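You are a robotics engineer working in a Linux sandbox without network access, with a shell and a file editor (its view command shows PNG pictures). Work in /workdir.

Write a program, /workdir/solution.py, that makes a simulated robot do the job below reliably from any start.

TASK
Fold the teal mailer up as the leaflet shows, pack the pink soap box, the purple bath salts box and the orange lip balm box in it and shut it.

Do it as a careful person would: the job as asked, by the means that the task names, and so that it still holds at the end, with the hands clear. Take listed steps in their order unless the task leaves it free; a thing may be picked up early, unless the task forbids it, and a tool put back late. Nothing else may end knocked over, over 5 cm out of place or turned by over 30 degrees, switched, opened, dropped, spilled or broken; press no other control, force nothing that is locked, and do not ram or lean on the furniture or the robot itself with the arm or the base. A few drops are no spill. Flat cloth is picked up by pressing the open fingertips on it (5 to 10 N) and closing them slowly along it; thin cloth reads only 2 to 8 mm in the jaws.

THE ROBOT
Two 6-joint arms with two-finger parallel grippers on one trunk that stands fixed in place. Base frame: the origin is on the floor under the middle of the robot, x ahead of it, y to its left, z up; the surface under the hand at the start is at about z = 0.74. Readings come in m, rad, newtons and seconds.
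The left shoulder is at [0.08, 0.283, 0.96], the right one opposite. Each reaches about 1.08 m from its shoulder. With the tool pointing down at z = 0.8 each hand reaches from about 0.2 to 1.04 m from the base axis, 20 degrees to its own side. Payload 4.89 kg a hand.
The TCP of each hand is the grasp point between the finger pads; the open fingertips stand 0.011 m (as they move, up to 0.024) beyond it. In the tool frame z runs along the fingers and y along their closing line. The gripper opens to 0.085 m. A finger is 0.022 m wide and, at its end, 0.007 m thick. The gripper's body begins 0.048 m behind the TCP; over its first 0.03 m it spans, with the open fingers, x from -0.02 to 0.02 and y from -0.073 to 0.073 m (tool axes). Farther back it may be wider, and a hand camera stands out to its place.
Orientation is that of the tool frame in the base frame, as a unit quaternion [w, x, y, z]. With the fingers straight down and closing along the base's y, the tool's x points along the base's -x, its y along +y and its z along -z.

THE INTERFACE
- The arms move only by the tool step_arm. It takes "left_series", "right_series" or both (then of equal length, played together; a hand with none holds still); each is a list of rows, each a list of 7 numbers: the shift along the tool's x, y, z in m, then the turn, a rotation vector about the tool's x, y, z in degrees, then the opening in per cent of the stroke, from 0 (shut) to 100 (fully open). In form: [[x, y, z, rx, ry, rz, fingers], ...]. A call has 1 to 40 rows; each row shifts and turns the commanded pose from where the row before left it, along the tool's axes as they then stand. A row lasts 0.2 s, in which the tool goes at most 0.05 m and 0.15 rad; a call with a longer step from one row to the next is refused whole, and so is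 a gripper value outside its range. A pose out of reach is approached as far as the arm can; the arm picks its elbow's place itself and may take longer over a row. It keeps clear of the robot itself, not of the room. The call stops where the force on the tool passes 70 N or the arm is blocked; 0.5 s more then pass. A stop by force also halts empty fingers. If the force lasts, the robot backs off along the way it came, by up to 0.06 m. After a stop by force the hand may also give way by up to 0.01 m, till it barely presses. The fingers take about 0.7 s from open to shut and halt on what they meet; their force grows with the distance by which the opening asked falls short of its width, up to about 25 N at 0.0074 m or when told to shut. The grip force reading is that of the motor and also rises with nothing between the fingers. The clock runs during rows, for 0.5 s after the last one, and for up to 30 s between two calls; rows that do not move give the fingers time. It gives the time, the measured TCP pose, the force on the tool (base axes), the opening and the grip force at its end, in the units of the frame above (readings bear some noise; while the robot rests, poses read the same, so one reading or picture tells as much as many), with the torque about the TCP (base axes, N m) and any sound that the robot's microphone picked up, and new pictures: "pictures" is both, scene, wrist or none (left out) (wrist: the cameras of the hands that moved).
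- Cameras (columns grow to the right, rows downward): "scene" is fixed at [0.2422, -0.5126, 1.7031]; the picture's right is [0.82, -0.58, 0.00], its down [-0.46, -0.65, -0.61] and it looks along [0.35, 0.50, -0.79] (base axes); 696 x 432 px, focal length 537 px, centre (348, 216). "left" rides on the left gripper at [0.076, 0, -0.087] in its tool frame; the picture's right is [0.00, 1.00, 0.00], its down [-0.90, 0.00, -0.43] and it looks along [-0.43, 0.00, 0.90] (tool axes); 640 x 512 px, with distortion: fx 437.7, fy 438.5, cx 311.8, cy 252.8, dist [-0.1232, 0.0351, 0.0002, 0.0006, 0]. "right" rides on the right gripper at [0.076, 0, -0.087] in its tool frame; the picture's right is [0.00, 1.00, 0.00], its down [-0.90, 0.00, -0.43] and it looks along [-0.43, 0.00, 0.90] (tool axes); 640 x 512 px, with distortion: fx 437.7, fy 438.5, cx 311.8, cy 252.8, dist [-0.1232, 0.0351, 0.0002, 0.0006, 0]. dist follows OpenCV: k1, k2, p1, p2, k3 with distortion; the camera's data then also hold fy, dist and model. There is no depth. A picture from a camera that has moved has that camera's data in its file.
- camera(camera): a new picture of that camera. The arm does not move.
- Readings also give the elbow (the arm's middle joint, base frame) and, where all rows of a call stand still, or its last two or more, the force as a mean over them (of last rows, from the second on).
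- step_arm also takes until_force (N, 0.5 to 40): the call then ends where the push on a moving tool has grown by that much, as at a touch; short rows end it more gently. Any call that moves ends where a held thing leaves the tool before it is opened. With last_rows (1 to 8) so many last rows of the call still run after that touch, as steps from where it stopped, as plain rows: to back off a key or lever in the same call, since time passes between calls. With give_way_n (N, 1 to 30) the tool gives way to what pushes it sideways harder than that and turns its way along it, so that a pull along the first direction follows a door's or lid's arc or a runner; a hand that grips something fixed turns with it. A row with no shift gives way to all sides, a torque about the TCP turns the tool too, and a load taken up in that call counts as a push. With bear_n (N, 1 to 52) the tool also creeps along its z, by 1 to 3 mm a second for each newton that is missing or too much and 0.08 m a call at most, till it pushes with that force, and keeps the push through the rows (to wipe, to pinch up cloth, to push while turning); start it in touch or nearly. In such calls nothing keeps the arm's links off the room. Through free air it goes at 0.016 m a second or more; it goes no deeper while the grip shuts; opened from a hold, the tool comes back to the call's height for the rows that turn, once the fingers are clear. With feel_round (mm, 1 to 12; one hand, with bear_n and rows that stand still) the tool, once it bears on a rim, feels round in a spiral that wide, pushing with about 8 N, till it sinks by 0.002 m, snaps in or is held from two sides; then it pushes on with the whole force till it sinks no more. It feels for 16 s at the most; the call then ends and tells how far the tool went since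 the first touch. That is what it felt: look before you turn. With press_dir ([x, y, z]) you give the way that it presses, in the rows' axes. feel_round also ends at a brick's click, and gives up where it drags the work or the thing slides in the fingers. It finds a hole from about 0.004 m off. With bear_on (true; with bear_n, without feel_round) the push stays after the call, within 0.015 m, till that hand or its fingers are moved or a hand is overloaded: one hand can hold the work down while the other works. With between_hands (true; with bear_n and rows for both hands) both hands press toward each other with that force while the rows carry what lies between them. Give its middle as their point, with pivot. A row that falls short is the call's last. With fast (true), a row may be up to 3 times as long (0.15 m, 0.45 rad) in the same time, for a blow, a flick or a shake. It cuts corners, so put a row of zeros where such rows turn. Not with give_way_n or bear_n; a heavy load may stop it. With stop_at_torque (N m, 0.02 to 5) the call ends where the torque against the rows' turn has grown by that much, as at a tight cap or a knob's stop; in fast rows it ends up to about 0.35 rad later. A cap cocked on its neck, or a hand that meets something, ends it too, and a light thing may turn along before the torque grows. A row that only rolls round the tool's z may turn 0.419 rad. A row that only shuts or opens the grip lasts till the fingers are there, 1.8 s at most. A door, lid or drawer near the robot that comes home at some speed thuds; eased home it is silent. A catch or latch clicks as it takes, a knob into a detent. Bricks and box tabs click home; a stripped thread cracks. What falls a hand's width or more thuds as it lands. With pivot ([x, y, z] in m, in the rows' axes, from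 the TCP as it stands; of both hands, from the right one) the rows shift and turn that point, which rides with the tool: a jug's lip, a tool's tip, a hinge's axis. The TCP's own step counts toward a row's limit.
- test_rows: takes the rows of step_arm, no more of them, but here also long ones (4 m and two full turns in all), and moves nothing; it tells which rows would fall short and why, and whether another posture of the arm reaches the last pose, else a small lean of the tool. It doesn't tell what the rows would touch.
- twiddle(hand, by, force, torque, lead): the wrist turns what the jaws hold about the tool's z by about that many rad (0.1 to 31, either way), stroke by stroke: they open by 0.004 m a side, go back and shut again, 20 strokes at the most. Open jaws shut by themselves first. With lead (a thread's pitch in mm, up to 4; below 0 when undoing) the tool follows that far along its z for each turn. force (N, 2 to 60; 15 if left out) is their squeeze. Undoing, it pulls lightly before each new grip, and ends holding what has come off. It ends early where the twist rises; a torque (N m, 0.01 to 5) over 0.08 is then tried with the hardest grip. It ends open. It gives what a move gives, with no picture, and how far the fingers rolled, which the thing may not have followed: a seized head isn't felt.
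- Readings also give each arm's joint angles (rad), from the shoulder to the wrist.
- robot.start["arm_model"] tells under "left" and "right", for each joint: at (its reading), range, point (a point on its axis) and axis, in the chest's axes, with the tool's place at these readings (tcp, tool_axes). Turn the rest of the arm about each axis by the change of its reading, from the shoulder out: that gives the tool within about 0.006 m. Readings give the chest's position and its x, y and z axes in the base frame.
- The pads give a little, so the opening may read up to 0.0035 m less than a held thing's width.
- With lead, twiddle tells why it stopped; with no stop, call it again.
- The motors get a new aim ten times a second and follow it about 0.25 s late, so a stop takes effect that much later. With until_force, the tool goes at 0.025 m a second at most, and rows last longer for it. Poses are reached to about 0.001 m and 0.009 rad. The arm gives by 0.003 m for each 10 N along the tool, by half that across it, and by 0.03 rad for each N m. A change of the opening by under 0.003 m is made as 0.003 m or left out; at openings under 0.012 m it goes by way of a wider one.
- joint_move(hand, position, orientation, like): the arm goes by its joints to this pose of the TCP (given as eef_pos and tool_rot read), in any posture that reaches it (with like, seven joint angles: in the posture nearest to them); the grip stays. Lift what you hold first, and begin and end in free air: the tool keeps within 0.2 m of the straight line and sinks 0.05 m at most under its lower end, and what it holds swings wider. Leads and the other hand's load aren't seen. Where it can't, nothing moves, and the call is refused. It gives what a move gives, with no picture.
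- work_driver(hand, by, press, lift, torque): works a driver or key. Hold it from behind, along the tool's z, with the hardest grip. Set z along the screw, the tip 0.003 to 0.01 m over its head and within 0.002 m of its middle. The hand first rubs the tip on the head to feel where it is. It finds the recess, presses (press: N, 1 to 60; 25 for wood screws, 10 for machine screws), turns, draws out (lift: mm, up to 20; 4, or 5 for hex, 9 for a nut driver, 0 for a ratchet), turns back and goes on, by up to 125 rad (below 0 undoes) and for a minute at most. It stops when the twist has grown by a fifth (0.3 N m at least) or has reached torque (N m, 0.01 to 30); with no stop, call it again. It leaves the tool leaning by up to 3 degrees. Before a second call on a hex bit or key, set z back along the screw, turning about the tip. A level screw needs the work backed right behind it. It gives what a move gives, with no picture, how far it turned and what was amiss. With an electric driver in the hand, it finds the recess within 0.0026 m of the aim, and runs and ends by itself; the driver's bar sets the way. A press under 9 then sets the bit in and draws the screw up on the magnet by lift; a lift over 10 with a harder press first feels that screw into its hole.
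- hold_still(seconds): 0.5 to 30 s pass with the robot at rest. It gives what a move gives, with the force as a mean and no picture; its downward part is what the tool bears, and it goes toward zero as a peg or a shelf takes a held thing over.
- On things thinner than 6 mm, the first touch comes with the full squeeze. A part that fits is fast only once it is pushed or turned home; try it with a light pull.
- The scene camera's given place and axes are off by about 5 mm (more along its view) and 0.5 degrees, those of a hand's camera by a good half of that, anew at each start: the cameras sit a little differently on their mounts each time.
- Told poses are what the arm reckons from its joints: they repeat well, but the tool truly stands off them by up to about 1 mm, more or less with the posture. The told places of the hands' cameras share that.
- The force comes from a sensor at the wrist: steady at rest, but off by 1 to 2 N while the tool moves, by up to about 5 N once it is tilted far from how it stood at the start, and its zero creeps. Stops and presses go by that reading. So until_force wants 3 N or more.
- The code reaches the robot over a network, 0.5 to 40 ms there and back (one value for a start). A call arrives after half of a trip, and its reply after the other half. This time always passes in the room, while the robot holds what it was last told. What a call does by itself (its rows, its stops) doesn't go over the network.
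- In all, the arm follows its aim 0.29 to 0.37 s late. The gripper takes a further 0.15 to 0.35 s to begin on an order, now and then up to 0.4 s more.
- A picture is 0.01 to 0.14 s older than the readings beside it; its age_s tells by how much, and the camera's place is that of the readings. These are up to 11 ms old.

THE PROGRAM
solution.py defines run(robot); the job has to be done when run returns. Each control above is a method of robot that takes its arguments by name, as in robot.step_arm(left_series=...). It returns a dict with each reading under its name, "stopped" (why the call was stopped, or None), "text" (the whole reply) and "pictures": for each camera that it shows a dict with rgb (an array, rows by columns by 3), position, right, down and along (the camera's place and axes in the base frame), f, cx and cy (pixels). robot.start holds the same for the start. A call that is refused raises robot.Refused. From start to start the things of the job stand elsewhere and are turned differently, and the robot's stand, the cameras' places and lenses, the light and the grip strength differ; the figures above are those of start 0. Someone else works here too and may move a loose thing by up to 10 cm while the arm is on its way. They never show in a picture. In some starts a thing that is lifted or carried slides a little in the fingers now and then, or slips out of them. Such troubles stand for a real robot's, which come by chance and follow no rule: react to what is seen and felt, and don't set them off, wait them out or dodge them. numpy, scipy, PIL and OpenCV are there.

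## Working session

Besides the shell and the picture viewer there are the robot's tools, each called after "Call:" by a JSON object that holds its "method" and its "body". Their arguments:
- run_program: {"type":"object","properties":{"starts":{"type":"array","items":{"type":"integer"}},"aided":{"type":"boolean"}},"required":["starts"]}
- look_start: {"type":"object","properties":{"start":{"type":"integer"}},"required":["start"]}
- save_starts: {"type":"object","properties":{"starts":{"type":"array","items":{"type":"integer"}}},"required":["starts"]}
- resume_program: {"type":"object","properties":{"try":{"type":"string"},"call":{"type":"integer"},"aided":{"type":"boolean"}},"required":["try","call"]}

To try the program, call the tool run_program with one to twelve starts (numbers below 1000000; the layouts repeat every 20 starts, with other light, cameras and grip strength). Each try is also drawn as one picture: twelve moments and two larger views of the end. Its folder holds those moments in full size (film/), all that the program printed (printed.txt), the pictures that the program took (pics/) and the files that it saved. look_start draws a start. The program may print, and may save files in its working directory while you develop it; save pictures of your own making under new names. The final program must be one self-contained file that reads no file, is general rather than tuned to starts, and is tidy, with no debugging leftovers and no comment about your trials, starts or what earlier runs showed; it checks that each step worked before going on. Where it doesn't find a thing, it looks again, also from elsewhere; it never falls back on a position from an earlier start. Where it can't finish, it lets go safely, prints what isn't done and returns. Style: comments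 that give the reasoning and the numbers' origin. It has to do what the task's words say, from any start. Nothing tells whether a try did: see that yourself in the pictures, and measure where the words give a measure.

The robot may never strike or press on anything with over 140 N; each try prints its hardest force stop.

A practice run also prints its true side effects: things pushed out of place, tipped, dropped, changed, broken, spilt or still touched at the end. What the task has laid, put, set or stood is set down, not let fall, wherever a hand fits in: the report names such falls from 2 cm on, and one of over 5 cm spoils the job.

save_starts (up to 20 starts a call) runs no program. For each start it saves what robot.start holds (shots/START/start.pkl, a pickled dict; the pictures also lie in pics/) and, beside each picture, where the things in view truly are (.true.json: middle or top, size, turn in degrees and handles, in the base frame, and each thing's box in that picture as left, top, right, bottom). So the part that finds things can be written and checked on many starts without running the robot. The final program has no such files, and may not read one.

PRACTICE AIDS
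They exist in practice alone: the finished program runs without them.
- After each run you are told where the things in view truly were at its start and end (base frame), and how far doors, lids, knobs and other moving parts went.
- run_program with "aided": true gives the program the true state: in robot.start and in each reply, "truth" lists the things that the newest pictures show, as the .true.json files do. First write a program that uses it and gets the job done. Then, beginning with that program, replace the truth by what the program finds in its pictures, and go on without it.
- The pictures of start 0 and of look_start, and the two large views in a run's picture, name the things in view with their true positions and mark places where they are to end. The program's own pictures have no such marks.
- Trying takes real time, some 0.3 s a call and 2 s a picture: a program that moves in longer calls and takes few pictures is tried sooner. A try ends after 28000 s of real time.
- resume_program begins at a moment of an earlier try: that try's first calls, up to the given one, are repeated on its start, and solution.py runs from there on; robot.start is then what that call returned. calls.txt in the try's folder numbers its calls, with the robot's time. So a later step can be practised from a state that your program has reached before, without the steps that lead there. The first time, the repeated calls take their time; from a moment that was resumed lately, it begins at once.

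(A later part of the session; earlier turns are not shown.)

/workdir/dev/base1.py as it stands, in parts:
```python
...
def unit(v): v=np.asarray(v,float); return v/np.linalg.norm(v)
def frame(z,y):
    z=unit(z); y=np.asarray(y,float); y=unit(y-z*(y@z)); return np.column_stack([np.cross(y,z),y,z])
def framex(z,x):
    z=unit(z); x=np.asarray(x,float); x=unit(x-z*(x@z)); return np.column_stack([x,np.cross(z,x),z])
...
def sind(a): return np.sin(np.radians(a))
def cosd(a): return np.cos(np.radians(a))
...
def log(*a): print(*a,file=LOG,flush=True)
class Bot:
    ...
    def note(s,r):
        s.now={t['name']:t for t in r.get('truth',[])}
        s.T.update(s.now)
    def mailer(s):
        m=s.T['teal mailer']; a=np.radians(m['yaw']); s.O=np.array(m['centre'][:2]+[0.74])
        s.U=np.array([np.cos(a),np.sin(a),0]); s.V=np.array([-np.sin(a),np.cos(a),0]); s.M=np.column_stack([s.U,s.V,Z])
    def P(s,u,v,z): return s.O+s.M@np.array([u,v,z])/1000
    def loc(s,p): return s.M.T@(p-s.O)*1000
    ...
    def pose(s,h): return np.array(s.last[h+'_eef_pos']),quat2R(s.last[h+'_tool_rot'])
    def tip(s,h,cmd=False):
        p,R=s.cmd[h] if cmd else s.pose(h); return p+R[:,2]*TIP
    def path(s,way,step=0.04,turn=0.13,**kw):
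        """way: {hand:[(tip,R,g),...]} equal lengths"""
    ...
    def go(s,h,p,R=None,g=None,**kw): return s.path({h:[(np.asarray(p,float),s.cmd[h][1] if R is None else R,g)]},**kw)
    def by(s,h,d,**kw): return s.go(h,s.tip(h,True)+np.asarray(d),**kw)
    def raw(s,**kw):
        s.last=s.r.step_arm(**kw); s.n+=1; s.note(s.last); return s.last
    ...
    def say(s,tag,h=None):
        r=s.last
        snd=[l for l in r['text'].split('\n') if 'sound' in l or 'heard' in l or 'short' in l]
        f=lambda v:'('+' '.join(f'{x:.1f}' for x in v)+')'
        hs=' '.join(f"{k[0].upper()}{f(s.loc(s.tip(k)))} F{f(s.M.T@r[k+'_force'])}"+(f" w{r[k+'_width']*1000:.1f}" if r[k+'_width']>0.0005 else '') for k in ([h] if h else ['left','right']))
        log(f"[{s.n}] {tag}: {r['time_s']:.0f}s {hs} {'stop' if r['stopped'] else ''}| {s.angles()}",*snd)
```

```bash
cd /workdir; cat dev/model.py; cat dev/geo.py; cat solution.py | tail -80
```

```text
"""Offline geometry: mailer panels, gripper boxes, arm capsules (mm in the mailer frame unless said)."""
import numpy as np, cv2, pickle
from scipy.spatial.transform import Rotation as Rot
def rot(ax,deg): ax=np.asarray(ax,float); return Rot.from_rotvec(ax/np.linalg.norm(ax)*np.radians(deg)).as_matrix()
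def rect(a,b,c,d): return [(a,c),(b,c),(b,d),(a,d)]
PAN={'base':(None,None,None,rect(-93,93,-56.5,56.5)),
 'F':('base',(0,-56.5),(-1,0,0),rect(-91,91,-121.5,-56.5)),'B':('base',(0,56.5),(1,0,0),rect(-91,91,56.5,121.5)),
 'lid':('B',(0,121.5),(1,0,0),rect(-83,83,121.5,231)),
 'tuck':('lid',(0,231),(1,0,0),[(-77.5,231),(77.5,231),(77.5,268),(71,283.5),(56,290),(-56,290),(-71,283.5),(-77.5,268)])}
for n,s in(('L',-1),('R',1)):
    m=lambda P:[(s*a,b) for a,b in P]; ax=(0,-s,0)
    PAN[n+'o']=('base',(s*93,0),ax,m(rect(93,158.3,-58,58)))
    PAN[n+'t']=(n+'o',(s*158.3,0),ax,m(rect(158.3,165.3,-54,54)))
    PAN[n+'i']=(n+'t',(s*165.3,0),ax,m([(165.3,-54),(228.7,-51),(228.7,51),(165.3,54)]))
    ear=[(90,60),(139,60),(142.5,64),(142.5,103.7),(117,118),(90,119.5)]
    PAN[n+'Be']=('B',(s*90,0),ax,m(ear)); PAN[n+'Fe']=('F',(s*90,0),ax,m([(a,-b) for a,b in ear]))
    PAN[n+'w']=('lid',(s*82,0),ax,m([(82,124),(92,125.5),(102,130),(112,138),(124,151),(138,171),(138,204.6),(82,224.5)]))
def panel_frames(A):
    T={'base':(np.eye(3),np.zeros(3))}
    for n,(par,h,ax,_) in PAN.items():
        if par:
            R=rot(ax,A.get(n,0)); h=np.array([h[0],h[1],1.5]); Rp,tp=T[par]; T[n]=(Rp@R,Rp@(h-R@h)+tp)
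    return T
PTS={}
for n,v in PAN.items():
    P=np.array(v[3],float); pts=[]
    for a,b in zip(P,np.roll(P,-1,0)):
        k=int(np.linalg.norm(b-a)/2.5)+1; pts+=[a+(b-a)*i/k for i in range(k)]
    for x in np.arange(P[:,0].min(),P[:,0].max(),5):
        for y in np.arange(P[:,1].min(),P[:,1].max(),5):
            if cv2.pointPolygonTest(P.astype('f4'),(float(x),float(y)),False)>0: pts.append(np.array([x,y]))
    PTS[n]=np.c_[np.array(pts),np.full(len(pts),1.5)]
def tipz(w): return 11+np.sqrt(57.3**2-(w/2-5.4)**2)-43.7
def grip_boxes(w):
    """(name, centre, axes, half) in the tool frame with origin at the closed tip (24.2 mm past the TCP)."""
    B=[]; t=tipz(w)-24.2; I=np.eye(3)
    def seg(name,a,b,hx,r):
        a=np.array([0,*a]);b=np.array([0,*b]);d=(b-a)/np.linalg.norm(b-a)
        B.append((name,(a+b)/2,np.column_stack([[1,0,0],np.cross(d,[1,0,0]),d]),np.array([hx,r,np.linalg.norm(b-a)/2+r*0.6])))
    for s,nm in((1,'+'),(-1,'-')):
        y=w/2
        B.append(('pad'+nm,np.array([0,s*(y+3),t-18.7]),I,np.array([11,3,18.7])))
        B.append(('fol'+nm,np.array([0,s*(y+9),t-26]),I,np.array([7,4,20])))
        seg('fol2'+nm,(s*(y+8),t-43),(s*(y+26),t-50),9,6.5)
        ang=np.arcsin((y-5.4)/57.3); k=(np.radians(40.3)-ang)
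        ky,kz=30.6+31.5*np.cos(k)+4.1*np.sin(k),-108+31.5*np.sin(k)-4.1*np.cos(k)
        seg('coup'+nm,(s*(y+26),t-50),(s*ky,kz),14,6.5)
        seg('drv'+nm,(s*30.6,-108),(s*ky,kz),8,7)
        seg('link'+nm,(s*(y+7.5),t-44),(s*12.7,-101.5),19.5,6)
    B.append(('palm',np.array([0,0,-95]),I,np.array([15,32,25])))
    for a in (0,30,60): B.append(('body',np.array([0,0,-200]),rot([0,0,1],a),np.array([38,10.2,82]))); B.append(('body',np.array([0,0,-200]),rot([0,0,1],a+90),np.array([38,10.2,82])))
    B.append(('conn',np.array([-42,0,-122]),I,np.array([13,17,21])))
    B.append(('cam',np.array([83,0,-121]),rot([0,1,0],-25),np.array([13,17,13])))
    B.append(('camarm',np.array([55,0,-134]),rot([0,1,0],-25),np.array([22,6,4])))
    return B
def dist_boxes(P,p,R,w):
    Q=(P-p)@R; out={}
    for n,c,A,h in grip_boxes(w):
        q=np.abs((Q-c)@A)-h; d=np.linalg.norm(np.maximum(q,0),axis=1)+np.minimum(q.max(1),0)
        out[n]=np.minimum(out.get(n,1e9),d)
    return out
def grip_points(p,R,w):
    g=np.array([[a,b,c] for a in(-1,0,1) for b in(-1,0,1) for c in(-1,-.5,0,.5,1)])
    return np.vstack([(c+(g*h)@A.T)@R.T+p for n,c,A,h in grip_boxes(w)])
def clearance(A,p,R,w,lim=8):
    T=panel_frames(A); res=[]
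    names=list(PAN); P=np.vstack([PTS[n]@T[n][0].T+T[n][1] for n in names]); idx=np.cumsum([0]+[len(PTS[n]) for n in names])
    for part,d in dist_boxes(P,p,R,w).items():
        for i,n in enumerate(names):
            m=d[idx[i]:idx[i+1]].min()-1.5
            if m<lim: res.append((round(float(m),1),part,n))
    z=grip_points(p,R,w)[:,2].min()
    if z<lim: res.append((round(float(z),1),'any','table'))
    return sorted(res)
def hands_gap(a,b):
    return min(d.min() for d in dist_boxes(grip_points(*a),*b).values())
def render(A,hands,view=(-35,25),size=420,scale=1.0,centre=(0,20,80)):
    C=rot([1,0,0],view[1]-90)@rot([0,0,1],view[0]); im=np.full((size,size,3),235,'u1'); zb=np.full((size,size),-1e9)
    def face(P,col):
        Q=(np.asarray(P)-centre)@C.T; n=np.cross(Q[1]-Q[0],Q[2]-Q[0]); 
        if np.linalg.norm(n)<1e-9: return
        n/=np.linalg.norm(n); xy=np.c_[size/2+Q[:,0]*scale,size/2-Q[:,1]*scale]
        if abs(n[2])<0.02: cv2.polylines(im,[xy.round().astype('i4')],True,(0,0,0)); return
        m=np.zeros((size,size),'u1'); cv2.fillPoly(m,[xy.round().astype('i4')],1); cv2.polylines(m,[xy.round().astype('i4')],True,2)
        yy,xx=np.nonzero(m); z=Q[0,2]-(n[0]*((xx-size/2)/scale-Q[0,0])+n[1]*((size/2-yy)/scale-Q[0,1]))/n[2]; z=np.clip(z,Q[:,2].min(),Q[:,2].max())
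        ok=z>zb[yy,xx]; yy,xx=yy[ok],xx[ok]; zb[yy,xx]=z[ok]; im[yy,xx]=(np.array(col)*(0.55+0.45*abs(n[2])))[None]*np.where(m[yy,xx]==2,0.4,1)[:,None]
    T=panel_frames(A)
    for n,v in PAN.items(): face(np.c_[np.array(v[3]),np.full(len(v[3]),1.5)]@T[n][0].T+T[n][1],(190,190,40))
    for (p,R,w),col in zip(hands,((90,90,230),(90,170,230))):
        for n,c,Ax,h in grip_boxes(w):
            for k in range(3):
                for s in(-1,1):
                    q=np.zeros((4,3)); q[:,k]=s; q[:,(k+1)%3]=[-1,1,1,-1]; q[:,(k+2)%3]=[-1,-1,1,1]
                    face((c+(q*h)@Ax.T)@R.T+p,col)
    return im
# ---- arm (metres, base frame)
AM=pickle.load(open('/workdir/shots/0/start.pkl','rb'))['arm_model']
def arm_fk(h,q):
    m=AM[h]; R=np.eye(3); t=np.zeros(3); pts=[]; axs=[]
    for i in (0,1,3,4,5,6):
        p=np.array(m['point'][i]); ax=np.array(m['axis'][i]); ax/=np.linalg.norm(ax)
        pts.append(R@p+t); axs.append(R@ax)
        Ri=Rot.from_rotvec(ax*(q[i]-m['at'][i])).as_matrix(); t=R@(p-Ri@p)+t; R=R@Ri
    o=np.array([0,0,0.96]); return np.array(pts)+o,np.array(axs),R@np.array(m['tcp'])+t+o,R@np.array(m['tool_axes']).T
def arm_ik(h,p,R,q0=None):
    q=np.array(AM[h]['at'] if q0 is None else q0,float); J=[0,1,3,4,5,6]
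    for it in range(100):
        pts,axs,tcp,Rt=arm_fk(h,q); e=np.r_[p-tcp,0.3*Rot.from_matrix(R@Rt.T).as_rotvec()]
        if np.linalg.norm(e)<1e-4: break
        Jm=np.r_[np.cross(axs,tcp-pts).T,0.3*axs.T]; dq=Jm.T@np.linalg.solve(Jm@Jm.T+1e-4*np.eye(6),e); q[J]+=dq*min(1,0.2/np.abs(dq).max())
    return q,np.linalg.norm(e)
def arm_caps(h,q):
    pts,axs,tcp,R=arm_fk(h,q); w2=pts[5]-R[:,2]*0.1
    return [(pts[1],pts[2]+axs[2]*np.dot(pts[1]-pts[2],axs[2]),0.06),(pts[2],pts[3],0.045),(pts[3]-(pts[4]-pts[3])*0.25,pts[4],0.045),(pts[4]-(w2-pts[4])*0.25,w2,0.045),(w2-R[:,2]*0.02,tcp-R[:,2]*0.09,0.043)]
def cap_pts(caps): return [(a+(b-a)*t,r) for a,b,r in caps for t in np.linspace(0,1,7)]
def arms_gap(qa,qb):
    A=cap_pts(arm_caps('left',qa));B=cap_pts(arm_caps('right',qb))
    return min(np.linalg.norm(a-b)-r-s for a,r in A for b,s in B)
import numpy as np, cv2, pickle, json
def project(cam,P):
    P=np.asarray(P,float); d=P-np.asarray(cam['position'])
    z=d@np.asarray(cam['along']); x=d@np.asarray(cam['right'])/z; y=d@np.asarray(cam['down'])/z
    if 'dist' in cam and cam['dist'] is not None:
        k1,k2,p1,p2,k3=cam['dist']; r2=x*x+y*y; s=1+k1*r2+k2*r2**2+k3*r2**3
        x,y=x*s+2*p1*x*y+p2*(r2+2*x*x), y*s+p1*(r2+2*y*y)+2*p2*x*y
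    return np.stack([cam['f']*x+cam['cx'],cam.get('fy',cam['f'])*y+cam['cy']],-1),z
def ortho(cam,O,U,V,ur,vr,res):
    u=np.arange(ur[0],ur[1],res); v=np.arange(vr[1],vr[0],-res)
    P=np.asarray(O)+u[None,:,None]*np.asarray(U)+v[:,None,None]*np.asarray(V)
    px,z=project(cam,P)
    return cv2.remap(cam['rgb'],px[...,0].astype('f4'),px[...,1].astype('f4'),cv2.INTER_CUBIC)
        m=s.now.get('teal mailer')
        return (f"M{m['centre']} y{m['yaw']:.0f} t{m['tilt']} " if m else '')+' '.join(f"{v}={s.now['teal mailer '+k]['now']:.0f}" for k,v in SH.items() if 'teal mailer '+k in s.now and abs(s.now['teal mailer '+k]['now'])>0.6)
    def pose(s,h): return np.array(s.last[h+'_eef_pos']),quat2R(s.last[h+'_tool_rot'])
    def tip(s,h,cmd=False):
        p,R=s.cmd[h] if cmd else s.pose(h); return p+R[:,2]*TIP
    def path(s,way,step=0.04,turn=0.13,**kw):
        """way: {hand:[(tip,R,g),...]} equal lengths"""
        rows={h:[] for h in way}; poses={h:[] for h in way}
        cur={h:(s.cmd[h][0]+s.cmd[h][1][:,2]*TIP,s.cmd[h][1],s.g[h]) for h in way}
        for k in range(len(next(iter(way.values())))):
            n=1
            for h in way:
                p0,R0,_=cur[h]; p,R=way[h][k][:2]
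                ang=np.linalg.norm(Rot.from_matrix(R0.T@R).as_rotvec())
                n=int(max(n,np.ceil((np.linalg.norm(p-p0))/step-1e-6),np.ceil(ang/turn-1e-6),np.ceil((np.linalg.norm(p-p0)+ang*TIP)/0.048)))
            for h in way:
                p0,R0,g=cur[h]; p,R=way[h][k][:2]
                if len(way[h][k])>2 and way[h][k][2] is not None: g=way[h][k][2]
                rv=Rot.from_matrix(R0.T@R).as_rotvec(); Rc=R0; pc=p0-R0[:,2]*TIP
                for i in range(1,n+1):
                    Rn=R0@Rot.from_rotvec(rv*i/n).as_matrix(); pn=p0+(p-p0)*i/n-Rn[:,2]*TIP
                    rows[h].append([float(x) for x in list(Rc.T@(pn-pc))+list(np.degrees(rv/n))+[g]]); poses[h].append((pn,Rn,g)); Rc,pc=Rn,pn
                cur[h]=(p,R,g)
        N=len(rows[h])
        for i in range(0,N,40):
            s.raw(**{h+'_series':rows[h][i:i+40] for h in way},**kw)
            for h in way:
                pn,Rn,g=poses[h][min(i+40,N)-1]; s.cmd[h]=(pn,Rn); s.g[h]=g
            if s.last['stopped'] or 'bear_n' in kw:
                for h in way:
                    if 'until_force' in kw: s.cmd[h]=(s.pose(h)[0],s.cmd[h][1])
                    else: s.cmd[h]=s.pose(h)
                if s.last['stopped']:
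                    if 'until_force' not in kw: log('STOP',s.last['stopped'])
                    break
        return s.last
    def go(s,h,p,R=None,g=None,**kw): return s.path({h:[(np.asarray(p,float),s.cmd[h][1] if R is None else R,g)]},**kw)
    def by(s,h,d,**kw): return s.go(h,s.tip(h,True)+np.asarray(d),**kw)
    def raw(s,**kw):
        s.last=s.r.step_arm(**kw); s.n+=1; s.note(s.last); return s.last
    def look(s,c):
        r=s.r.camera(camera=c); s.n+=1; s.note(r); return r['pictures'][c]
    def say(s,tag,h=None):
        r=s.last
        snd=[l for l in r['text'].split('\n') if 'sound' in l or 'heard' in l or 'short' in l]
        f=lambda v:'('+' '.join(f'{x:.1f}' for x in v)+')'
        hs=' '.join(f"{k[0].upper()}{f(s.loc(s.tip(k)))} F{f(s.M.T@r[k+'_force'])}"+(f" w{r[k+'_width']*1000:.1f}" if r[k+'_width']>0.0005 else '') for k in ([h] if h else ['left','right']))
        log(f"[{s.n}] {tag}: {r['time_s']:.0f}s {hs} {'stop' if r['stopped'] else ''}| {s.angles()}",*snd)
def run(robot):
    b=Bot(robot); b.mailer(); P=b.P; U,V=b.U,b.V
    RL=frame(-Z*cosd(25)-V*sind(25),-U)
    RR=framex(-Z,U)
    b.path({'left':[(P(5,0,40),RL,100)],'right':[(P(30,-160,100),RR,0)]})
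    b.go('right',P(30,-135,10)); 
    b.go('right',P(30,-135,-5),step=0.002,until_force=3); b.say('table')
    z0=b.loc(b.tip('right'))[2]
    b.go('left',P(5,0,-15),step=0.004,until_force=4); 
    b.by('left',-Z*0.009); b.say('hold')
    b.go('right',P(30,-127,z0-0.3))
    for k in range(10):
        b.by('right',V*0.001); 
        if b.last['right_force']@V<-11: break
    b.say('edge')
    b.look('scene')
    v0=b.loc(b.tip('right',True))[1]
    r=65
    for a in (5,10,15,20,25,30,37,45):
        b.go('right',P(30,v0+r*(1-cosd(a)),z0+r*sind(a)),step=0.004); b.say(f'arc{a}','right')
    b.look('scene')
    RR=framex(-Z*cosd(35)+V*sind(35),U)
    b.go('right',P(30,-140,45)); b.say(f'  rel','right')
    b.go('right',P(30,-135,6),RR); 
    if b.T['teal mailer front wall']['now']<10: return
    b.go('right',P(30,-108,6)); 
    a0=15
    def c(a,r=48): return P(30,-56.5-r*cosd(a)-8*sind(a),1.5+r*sind(a)-8*cosd(a))
    for a in (45,60,75,90,105,120,135):
        b.path({'right':[(c(x),RR) for x in np.arange(a0,a+1,7.5)]}); b.say(f'push{a}','right')
        b.path({'right':[(c(x),RR) for x in np.arange(a,max(14,a-61),-7.5)]}); b.say(f'  rel','right'); a0=max(15,a-60)
    b.last=robot.hold_still(seconds=20); b.note(b.last); b.say('wait','right')
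```

View /workdir/view/leafs.png

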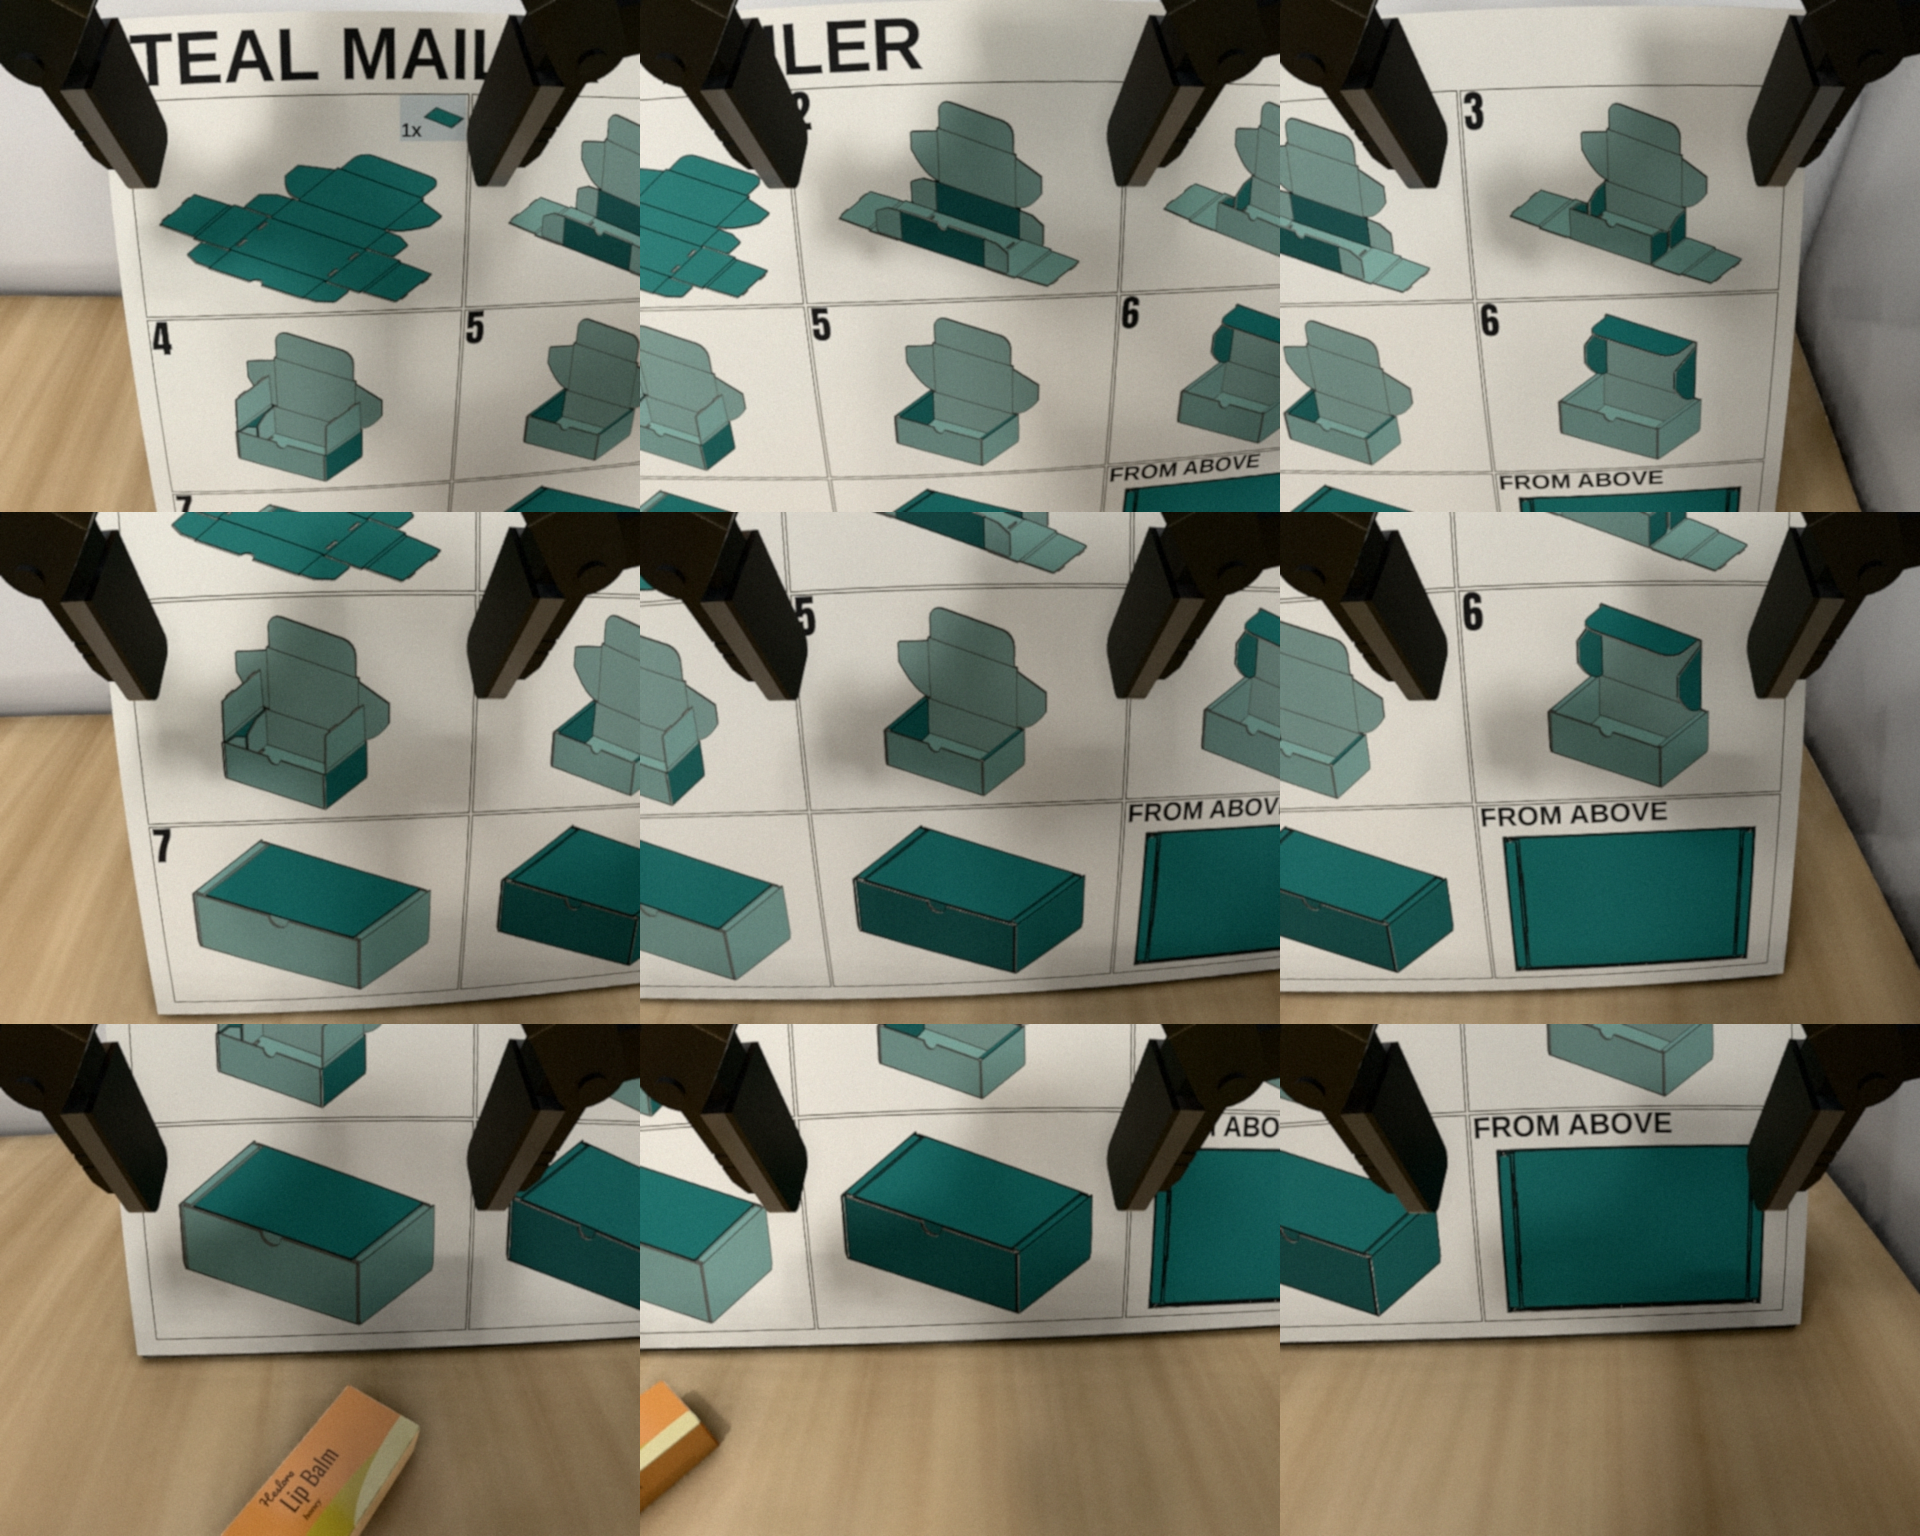

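View /workdir/start0/pics/000_scene.png

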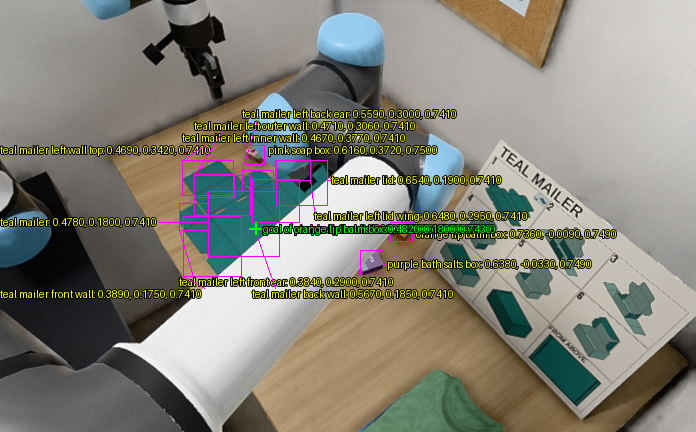

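```bash
cd /workdir; ls view runs shots/19 shots/19/pics; python3 - <<'E'
import json
T=json.load(open('shots/19/pics/000_scene.true.json'))
for t in (T if isinstance(T,list) else T['things']): print(t)
E
```

```text
runs:
002_start5
003_start19
004_start19
005_start19
006_start19
007_start19
008_start19
009_start19
010_start19
011_start19

shots/19:
pics
start.pkl

shots/19/pics:
000_left.json
000_left.png
000_left.true.json
000_right.json
000_right.png
000_right.true.json
000_scene.json
000_scene.png
000_scene.true.json

view:
grip.png
leaf0.png
leafs.png
m.png
ortho.png
room.png
scenes0.png
scenes1.png
{'name': 'teal mailer', 'centre': [0.442, 0.231, 0.741], 'size': [0.186, 0.113, 0.003], 'yaw': -87.0, 'tilt': 0, 'foot_top_z': [0.74, 0.743], 'box': [258, 228, 337, 273]}
{'name': 'pink soap box', 'centre': [0.66, 0.445, 0.75], 'size': [0.07, 0.046, 0.02], 'yaw': 78.0, 'tilt': 0, 'foot_top_z': [0.74, 0.76], 'box': [236, 167, 265, 187]}
{'name': 'teal mailer inside', 'top': [0.446, 0.232, 0.743], 'size': [0.142, 0.086], 'yaw': -87.0}
{'name': 'purple bath salts box', 'centre': [0.641, 0.035, 0.749], 'size': [0.07, 0.046, 0.018], 'yaw': -85.0, 'tilt': 0, 'foot_top_z': [0.74, 0.758], 'box': [370, 193, 396, 210]}
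{'name': 'orange lip balm box', 'centre': [0.652, -0.165, 0.749], 'size': [0.066, 0.03, 0.018], 'yaw': -42.0, 'tilt': 0, 'foot_top_z': [0.74, 0.758], 'box': [441, 199, 466, 219]}
{'name': 'teal mailer left lid wing', 'centre': [0.613, 0.347, 0.741], 'handles': [[0.622, 0.372, 0.741]], 'moves': 'turns', 'axis': [1.0, 0.06, 0.0], 'pivot': [0.612, 0.323, 0.741], 'now': 0.0, 'shut_open': [90.0, 0.0], 'box': [266, 184, 288, 209]}
{'name': 'teal mailer left back ear', 'centre': [0.523, 0.351, 0.741], 'handles': [[0.518, 0.37, 0.741]], 'moves': 'turns', 'axis': [1.0, 0.06, 0.0], 'pivot': [0.527, 0.326, 0.741], 'now': 0.0, 'shut_open': [90.0, 0.0], 'box': [253, 209, 277, 227]}
{'name': 'teal mailer right lid wing', 'centre': [0.625, 0.136, 0.741], 'handles': [[0.637, 0.112, 0.741]], 'moves': 'turns', 'axis': [-1.0, -0.06, 0.0], 'pivot': [0.622, 0.159, 0.741], 'now': 0.0, 'shut_open': [90.0, 0.0], 'box': [337, 189, 360, 216]}
{'name': 'teal mailer right inner wall', 'centre': [0.454, 0.034, 0.741], 'handles': [[0.455, 0.01, 0.741]], 'moves': 'turns', 'axis': [-1.0, -0.06, 0.0], 'pivot': [0.452, 0.066, 0.741], 'now': 0.0, 'shut_open': [90.0, 0.0], 'box': [359, 239, 388, 277]}
{'name': 'teal mailer right back ear', 'centre': [0.536, 0.121, 0.741], 'handles': [[0.534, 0.102, 0.741]], 'moves': 'turns', 'axis': [-1.0, -0.06, 0.0], 'pivot': [0.537, 0.147, 0.741], 'now': 0.0, 'shut_open': [90.0, 0.0], 'box': [336, 217, 357, 236]}
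{'name': 'teal mailer right wall top', 'centre': [0.452, 0.07, 0.741], 'moves': 'turns', 'axis': [-1.0, -0.06, 0.0], 'pivot': [0.451, 0.073, 0.741], 'now': 0.0, 'shut_open': [90.0, 0.0], 'box': [357, 239, 364, 275]}
{'name': 'teal mailer left wall top', 'centre': [0.433, 0.393, 0.741], 'moves': 'turns', 'axis': [1.0, 0.06, 0.0], 'pivot': [0.433, 0.389, 0.741], 'now': 0.0, 'shut_open': [90.0, 0.0], 'box': [231, 226, 247, 260]}
{'name': 'teal mailer left inner wall', 'centre': [0.431, 0.428, 0.741], 'handles': [[0.43, 0.452, 0.741]], 'moves': 'turns', 'axis': [1.0, 0.06, 0.0], 'pivot': [0.433, 0.396, 0.741], 'now': 0.0, 'shut_open': [90.0, 0.0], 'box': [208, 224, 244, 259]}
{'name': 'teal mailer left outer wall', 'centre': [0.435, 0.357, 0.741], 'moves': 'turns', 'axis': [1.0, 0.06, 0.0], 'pivot': [0.437, 0.324, 0.741], 'now': -0.0, 'shut_open': [90.0, 0.0], 'box': [233, 225, 270, 264]}
{'name': 'teal mailer lid', 'centre': [0.619, 0.241, 0.741], 'moves': 'turns', 'axis': [0.06, -1.0, 0.0], 'pivot': [0.564, 0.238, 0.741], 'now': -0.0, 'shut_open': [90.0, 0.0], 'box': [280, 182, 343, 216]}
{'name': 'mailer leaflet', 'centre': [0.877, -0.288, 0.873], 'size': [0.42, 0.193, 0.265], 'yaw': -89.0, 'tilt': 0, 'foot_top_z': [0.74, 1.005], 'box': [425, 82, 600, 193]}
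```

```bash
cd /workdir; cat > dev/st.py <<'E'
def lean(b,du,dv):
    """tool z for a tool whose top leans du degrees toward +u and dv toward +v"""
    return unit(-Z-b.U*np.tan(np.radians(du))-b.V*np.tan(np.radians(dv)))
def bear(b,h,F,n=4):
    R=b.cmd[h][1]
    b.raw(**{h+'_series':[[0,0,0,0,0,0,b.g[h]]]*n},bear_n=F,bear_on=True,press_dir=[float(x) for x in R.T@-Z])
    b.cmd[h]=(b.pose(h)[0],R)
def front(b):
    b.mailer(); P=b.P; U,V=b.U,b.V
    RL=frame(lean(b,0,20),-U)
    RR=framex(-Z,U)
    b.path({'left':[(P(0,12,40),RL,100)],'right':[(P(30,-160,100),RR,0)]})
    b.go('right',P(30,-135,10)); 
    b.go('right',P(30,-135,-5),step=0.002,until_force=3); b.say('table')
    z0=b.loc(b.tip('right'))[2]
    b.go('left',P(0,8,-6)); b.say('above')
    bear(b,'left',30); b.say('hold'); log(b.last['text'][:300])
    b.go('right',P(30,-130,z0-0.3)); b.say('near')
    b.go('right',P(30,-115,z0-0.3),step=0.001,until_force=6); b.say('edge')
    for k in range(10):
        if b.last['right_force']@V<-10: break
        b.by('right',V*0.0007); b.say('pre')
    v0=b.loc(b.tip('right',True))[1]
    r=65
    b.path({'right':[(P(30,v0+r*(1-cosd(a)),z0+r*sind(a)),RR) for a in np.arange(3,52,3)]}); b.say('arc')
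    RR=framex(lean(b,0,-35),U)
    b.go('right',P(30,-140,45)); b.say(f'  rel')
    b.mailer(); P=b.P; U,V=b.U,b.V
    b.go('right',P(30,-135,6),RR); 
    if b.T['teal mailer front wall']['now']<10: return
    b.go('right',P(30,-115,6)); 
    def c(a,r=48): return P(30,-56.5-r*cosd(a)-8*sind(a),1.5+r*sind(a)-8*cosd(a))
    a0=15
    for a in (60,100,135,140,145):
        b.path({'right':[(c(x),RR) for x in np.arange(a0,a+1,5)]}); b.say(f'push{a}')
        a0=a
        if a>130:
            b.path({'right':[(c(x),RR) for x in np.arange(a,69,-10)]}); b.say(f'  rel','right'); a0=70
            if b.T['teal mailer front wall']['now']>84: break
    b.by('right',-V*0.03+Z*0.08)
    b.by('left',Z*0.1); b.say('done')
def run(robot):
    b=Bot(robot); front(b)
E
cat dev/base1.py dev/st.py > solution.py
cat > dev/L <<'E'
#!/bin/bash
cat $(ls -d /workdir/runs/* | tail -1)/log.txt
E
chmod +x dev/L
```

```text
(no output)
```

Call:
{"method": "run_program", "body": {"starts": [19], "aided": true}}

```text
start 19: the program ran to its end; ended at 50 s after 29 calls; force stops 0; side effects: none; picture: runs/012_start19/film.png
truly, at the start (base frame, m): teal mailer middle [0.442, 0.231, 0.741], turned -87.0 degrees; pink soap box middle [0.66, 0.445, 0.75], turned 78.0 degrees; teal mailer inside top [0.446, 0.232, 0.743], turned -87.0 degrees; purple bath salts box middle [0.641, 0.035, 0.749], turned -85.0 degrees; orange lip balm box middle [0.652, -0.165, 0.749], turned -42.0 degrees; teal mailer left lid wing middle [0.613, 0.347, 0.741], turned to 0.0 degrees (shut 90.0, open 0.0); teal mailer left back ear middle [0.523, 0.351, 0.741], turned to 0.0 degrees (shut 90.0, open 0.0); teal mailer right lid wing middle [0.625, 0.136, 0.741], turned to 0.0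 degrees (shut 90.0, open 0.0); teal mailer right inner wall middle [0.454, 0.034, 0.741], turned to 0.0 degrees (shut 90.0, open 0.0); teal mailer right back ear middle [0.536, 0.121, 0.741], turned to 0.0 degrees (shut 90.0, open 0.0); teal mailer right wall top middle [0.452, 0.07, 0.741], turned to 0.0 degrees (shut 90.0, open 0.0); teal mailer left wall top middle [0.433, 0.393, 0.741], turned to 0.0 degrees (shut 90.0, open 0.0); teal mailer left inner wall middle [0.431, 0.428, 0.741], turned to 0.0 degrees (shut 90.0, open 0.0); teal mailer left outer wall middle [0.435, 0.357, 0.741], turned to -0.0 degrees (shut 90.0, open 0.0); teal mailer lid middle [0.619, 0.241, 0.741], turned to -0.0 degrees (shut 90.0, open 0.0); mailer leaflet middle [0.877, -0.288, 0.873], turned -89.0 degrees
truly, at the end (base frame, m): teal mailer middle [0.446, 0.231, 0.741], turned -86.0 degrees; pink soap box middle [0.66, 0.445, 0.75], turned 78.0 degrees; teal mailer inside top [0.45, 0.231, 0.743], turned -86.0 degrees; purple bath salts box middle [0.641, 0.035, 0.749], turned -85.0 degrees; orange lip balm box middle [0.652, -0.165, 0.749], turned -42.0 degrees; teal mailer front wall middle [0.381, 0.227, 0.772], turned to 73.8 degrees (shut 90.0, open 0.0); teal mailer back wall middle [0.535, 0.237, 0.742], turned to 0.0 degrees (shut 90.0, open 0.0); teal mailer right front ear middle [0.388, 0.112, 0.771], turned to -1.1 degrees (shut 90.0, open 0.0); teal mailer right outer wall middle [0.454, 0.105, 0.742], turned to 0.0 degrees (shut 90.0, open 0.0); teal mailer left outer wall middle [0.438, 0.357, 0.742], turned to 0.0 degrees (shut 90.0, open 0.0); teal mailer right back ear middle [0.541, 0.122, 0.742], turned to 0.0 degrees (shut 90.0, open 0.0); teal mailer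 left back ear middle [0.526, 0.352, 0.742], turned to 0.0 degrees (shut 90.0, open 0.0); teal mailer left wall top middle [0.436, 0.393, 0.742], turned to 0.0 degrees (shut 90.0, open 0.0); teal mailer lid middle [0.622, 0.242, 0.742], turned to -0.0 degrees (shut 90.0, open 0.0); teal mailer right lid wing middle [0.629, 0.137, 0.742], turned to 0.0 degrees (shut 90.0, open 0.0); teal mailer left lid wing middle [0.615, 0.348, 0.742], turned to 0.0 degrees (shut 90.0, open 0.0)
truly, parts that move: teal mailer left lid wing turns from 90 (shut) to 0 (open) degrees: 0 at the start, 0 to 0 on the way, 0 at the end; teal mailer left back ear turns from 90 (shut) to 0 (open) degrees: 0 at the start, 0 to 0 on the way, 0 at the end; teal mailer right lid wing turns from 90 (shut) to 0 (open) degrees: 0 at the start, 0 to 0 on the way, 0 at the end; teal mailer right inner wall turns from 90 (shut) to 0 (open) degrees: 0 at the start, 0 to 0 on the way, 0 at the end; teal mailer right back ear turns from 90 (shut) to 0 (open) degrees: 0 at the start, 0 to 0 on the way, 0 at the end; teal mailer right wall top turns from 90 (shut) to 0 (open) degrees: 0 at the start, 0 to 0 on the way, 0 at the end; teal mailer left wall top turns from 90 (shut) to 0 (open) degrees: 0 at the start, 0 to 0 on the way, 0 at the end; teal mailer left inner wall turns from 90 (shut) to 0 (open) degrees: 0 at the start, 0 to 0 on the way, 0 at the end
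```

```bash
cd /workdir; dev/L
```

```text
[3] table: 6s L(0.1 12.0 40.0) F(-0.6 0.1 -0.9) w85.2 R(29.8 -134.6 0.0) F(-0.1 -0.6 0.3) stop| M[0.442, 0.231, 0.741] y-87 t0 
[4] above: 8s L(0.3 7.8 -5.6) F(-0.5 0.0 2.3) w85.2 R(29.8 -134.6 0.1) F(-0.1 -0.1 -0.1) | M[0.442, 0.231, 0.741] y-87 t0 
[5] hold: 9s L(0.4 8.0 -6.5) F(-2.6 -8.5 30.7) w85.5 R(30.0 -135.0 0.2) F(-0.0 -0.5 0.1) | M[0.443, 0.231, 0.741] y-87 t0 
time_s: 8.9
left_eef_pos: [0.4581, 0.2315, 0.7563]
left_tool_rot: [-0.17, -0.027, 0.985, -0.005]
left_force: [-8.6, 2.2, 30.7]
left_mean force: [-6.32, 2.12, 24.18]
left_still pressing with: 30
left_moment: [-0.03, -0.03, 0.03]
left_width: 0.0855
left_grasp_force: 1.5
left_joint angles: [0.101, 0.44
[6] near: 11s L(0.4 8.0 -6.5) F(-2.9 -8.1 30.6) w85.5 R(30.1 -131.0 -0.2) F(0.3 -1.6 1.7) | M[0.443, 0.231, 0.741] y-87 t0 
[7] edge: 13s L(0.4 8.1 -6.5) F(-2.8 -7.6 30.2) w85.5 R(29.8 -126.3 -0.1) F(-0.1 -0.7 1.9) stop| M[0.443, 0.231, 0.741] y-87 t0 
[8] pre: 14s L(0.4 8.1 -6.5) F(-3.2 -8.0 30.2) w85.5 R(29.8 -126.4 -0.1) F(0.4 -2.6 2.0) | M[0.443, 0.231, 0.741] y-87 t0 
[9] pre: 14s L(0.4 8.1 -6.5) F(-2.9 -7.9 30.5) w85.5 R(29.8 -126.2 -0.1) F(1.4 -4.8 2.3) | M[0.443, 0.231, 0.741] y-87 t0 
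[10] pre: 15s L(0.4 8.1 -6.5) F(-2.9 -7.9 30.3) w85.5 R(29.8 -126.1 -0.1) F(1.2 -5.2 2.5) | M[0.443, 0.231, 0.741] y-87 t0 
[11] pre: 16s L(0.4 8.1 -6.5) F(-3.0 -7.4 29.7) w85.5 R(29.9 -125.8 0.0) F(2.0 -7.5 2.8) | M[0.443, 0.231, 0.741] y-87 t0 
[12] pre: 17s L(0.4 8.3 -6.5) F(-2.9 -6.8 29.5) w85.5 R(29.8 -125.6 0.0) F(2.0 -8.0 3.1) | M[0.443, 0.231, 0.741] y-87 t0 
[13] pre: 18s L(0.2 9.3 -6.7) F(-2.2 -4.6 28.3) w86.1 R(30.0 -124.1 -0.2) F(1.6 -7.8 2.8) | M[0.444, 0.231, 0.741] y-87 t0 
[14] pre: 18s L(0.2 9.3 -6.7) F(-1.7 -3.8 28.3) w86.1 R(29.9 -124.0 -0.2) F(2.2 -8.7 3.8) | M[0.444, 0.231, 0.741] y-87 t0 
[15] pre: 19s L(0.3 9.4 -6.7) F(-2.3 -4.0 28.2) w86.1 R(29.9 -123.7 -0.2) F(2.8 -10.7 4.1) | M[0.444, 0.231, 0.741] y-87 t0 
[16] arc: 23s L(0.1 10.8 -6.8) F(-1.2 -2.6 29.0) w86.1 R(29.7 -98.9 50.1) F(1.3 -7.1 2.6) | M[0.446, 0.231, 0.741] y-86 t0 F=49
[17]   rel: 24s L(0.0 10.8 -6.8) F(-0.9 -2.5 28.6) w86.1 R(30.5 -139.4 43.9) F(0.3 0.5 0.5) | M[0.446, 0.231, 0.741] y-86 t0 F=20
[20] push60: 29s L(-0.1 6.9 -6.8) F(-1.4 -2.7 28.9) w86.1 R(30.3 -87.6 36.8) F(0.6 -2.8 -4.6) | M[0.446, 0.231, 0.741] y-86 t0 F=64
[21] push100: 32s L(-0.1 6.9 -6.8) F(-1.2 -2.8 29.1) w86.1 R(29.5 -56.2 49.6) F(-0.3 -4.3 -2.8) | M[0.446, 0.231, 0.741] y-86 t0 F=97
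[22] push135: 34s L(-0.1 6.9 -6.8) F(-1.1 -2.5 28.9) w86.1 R(29.3 -28.2 41.5) F(0.2 -3.6 -0.7) | M[0.446, 0.231, 0.741] y-86 t0 F=128
[23]   rel: 36s R(29.5 -77.2 44.7) F(0.2 -0.7 -0.8) | M[0.446, 0.231, 0.741] y-86 t0 F=76
[24] push140: 40s L(-0.1 6.9 -6.8) F(-1.5 -2.7 29.6) w86.1 R(28.4 -24.9 38.1) F(0.6 -3.0 -0.3) | M[0.446, 0.231, 0.741] y-86 t0 F=134
[25]   rel: 42s R(28.3 -80.1 42.5) F(0.5 -0.2 -0.9) | M[0.446, 0.231, 0.741] y-86 t0 F=73
[26] push145: 46s L(-0.0 7.1 -6.9) F(-1.2 -2.1 28.9) w86.1 R(28.2 -22.6 35.9) F(2.2 -5.6 2.1) | M[0.446, 0.231, 0.741] y-86 t0 F=137 LFe=-3 RFe=-3
[27]   rel: 48s R(27.9 -76.9 44.6) F(0.3 0.5 -0.6) | M[0.446, 0.231, 0.741] y-86 t0 F=76 LFe=-1 RFe=-1
[29] done: 50s L(-0.0 3.8 82.8) F(-0.6 0.2 -1.3) w85.2 R(27.7 -106.4 123.8) F(-0.1 -0.3 -0.8) | M[0.446, 0.231, 0.741] y-86 t0 F=74 LFe=-1 RFe=-1
```

```bash
cd /workdir; tail -5 runs/012_start19/calls.txt | cut -c1-200; cat > dev/e.py <<'E'
def run(robot):
    b=Bot(robot); b.mailer(); P=b.P; U,V=b.U,b.V
    RR=b.cmd['right'][1]
    def c(a,r=48): return P(30,-56.5-r*cosd(a)-8*sind(a),1.5+r*sind(a)-8*cosd(a))
    for a,t in ((140,0),(140,20),(150,0),(160,0),(170,0),(180,0)):
        b.path({'right':[(c(x,45),RR) for x in np.arange(70,a+1,5)]}); b.say(f'push{a}','right')
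        if t: b.last=robot.hold_still(seconds=t); b.note(b.last); b.say('wait','right')
        b.path({'right':[(c(x,45),RR) for x in np.arange(a,59,-10)]}); b.say(f'  rel','right')
    b.last=robot.hold_still(seconds=20); b.note(b.last); b.say('wait','right')
E
cat dev/base1.py dev/st.py dev/e.py > solution.py
```

```text
25 41.8 s step_arm
26 45.7 s step_arm
27 47.9 s step_arm
28 49.1 s step_arm
29 50.3 s step_arm
```

Call:
{"method": "resume_program", "body": {"try": "012_start19", "call": 27, "aided": true}}

```text
start 19: the program ran to its end; ended at 131 s after 14 calls; force stops 0; side effects: gift is still touched; picture: runs/013_start19/film.png
truly, at the start (base frame, m): teal mailer middle [0.442, 0.231, 0.741], turned -87.0 degrees; pink soap box middle [0.66, 0.445, 0.75], turned 78.0 degrees; teal mailer inside top [0.446, 0.232, 0.743], turned -87.0 degrees; purple bath salts box middle [0.641, 0.035, 0.749], turned -85.0 degrees; orange lip balm box middle [0.652, -0.165, 0.749], turned -42.0 degrees; teal mailer left lid wing middle [0.613, 0.347, 0.741], turned to 0.0 degrees (shut 90.0, open 0.0); teal mailer left back ear middle [0.523, 0.351, 0.741], turned to 0.0 degrees (shut 90.0, open 0.0); teal mailer right lid wing middle [0.625, 0.136, 0.741], turned to 0.0 degrees (shut 90.0, open 0.0); teal mailer right inner wall middle [0.454, 0.034, 0.741], turned to 0.0 degrees (shut 90.0, open 0.0); teal mailer right back ear middle [0.536, 0.121, 0.741], turned to 0.0 degrees (shut 90.0, open 0.0); teal mailer right wall top middle [0.452, 0.07, 0.741], turned to 0.0 degrees (shut 90.0, open 0.0); teal mailer left wall top middle [0.433, 0.393, 0.741], turned to 0.0 degrees (shut 90.0, open 0.0); teal mailer left inner wall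 middle [0.431, 0.428, 0.741], turned to 0.0 degrees (shut 90.0, open 0.0); teal mailer left outer wall middle [0.435, 0.357, 0.741], turned to -0.0 degrees (shut 90.0, open 0.0); teal mailer lid middle [0.619, 0.241, 0.741], turned to -0.0 degrees (shut 90.0, open 0.0); mailer leaflet middle [0.877, -0.288, 0.873], turned -89.0 degrees
truly, at the end (base frame, m): teal mailer middle [0.446, 0.231, 0.741], turned -86.0 degrees; pink soap box middle [0.66, 0.445, 0.75], turned 78.0 degrees; teal mailer inside top [0.45, 0.231, 0.743], turned -86.0 degrees; purple bath salts box middle [0.641, 0.035, 0.749], turned -85.0 degrees; orange lip balm box middle [0.652, -0.165, 0.749], turned -42.0 degrees; teal mailer front wall middle [0.389, 0.227, 0.774], turned to 89.0 degrees (shut 90.0, open 0.0); teal mailer back wall middle [0.535, 0.237, 0.741], turned to 0.0 degrees (shut 90.0, open 0.0); teal mailer right front ear middle [0.382, 0.116, 0.772], turned to -35.4 degrees (shut 90.0, open 0.0); teal mailer right outer wall middle [0.454, 0.105, 0.741], turned to 0.0 degrees (shut 90.0, open 0.0); teal mailer left outer wall middle [0.438, 0.357, 0.741], turned to 0.0 degrees (shut 90.0, open 0.0); teal mailer right back ear middle [0.541, 0.122, 0.742], turned to 0.0 degrees (shut 90.0, open 0.0); teal mailer left back ear middle [0.526, 0.351, 0.742], turned to 0.0 degrees (shut 90.0, open 0.0); teal mailer left front ear middle [0.368, 0.337, 0.772], turned to -35.4 degrees (shut 90.0, open 0.0); teal mailer lid middle [0.622, 0.242, 0.741], turned to -0.0 degrees (shut 90.0, open 0.0); teal mailer left wall top middle [0.436, 0.393, 0.742], turned to 0.0 degrees (shut 90.0, open 0.0); teal mailer right lid wing middle [0.629, 0.137, 0.742], turned to 0.0 degrees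 (shut 90.0, open 0.0)
truly, parts that move: teal mailer left lid wing turns from 90 (shut) to 0 (open) degrees: 0 at the start, 0 to 0 on the way, 0 at the end; teal mailer left back ear turns from 90 (shut) to 0 (open) degrees: 0 at the start, 0 to 0 on the way, 0 at the end; teal mailer right lid wing turns from 90 (shut) to 0 (open) degrees: 0 at the start, 0 to 0 on the way, 0 at the end; teal mailer right inner wall turns from 90 (shut) to 0 (open) degrees: 0 at the start, 0 to 0 on the way, 0 at the end; teal mailer right back ear turns from 90 (shut) to 0 (open) degrees: 0 at the start, 0 to 0 on the way, 0 at the end; teal mailer right wall top turns from 90 (shut) to 0 (open) degrees: 0 at the start, 0 to 0 on the way, 0 at the end; teal mailer left wall top turns from 90 (shut) to 0 (open) degrees: 0 at the start, 0 to 0 on the way, 0 at the end; teal mailer left inner wall turns from 90 (shut) to 0 (open) degrees: 0 at the start, 0 to 0 on the way, 0 at the end
```

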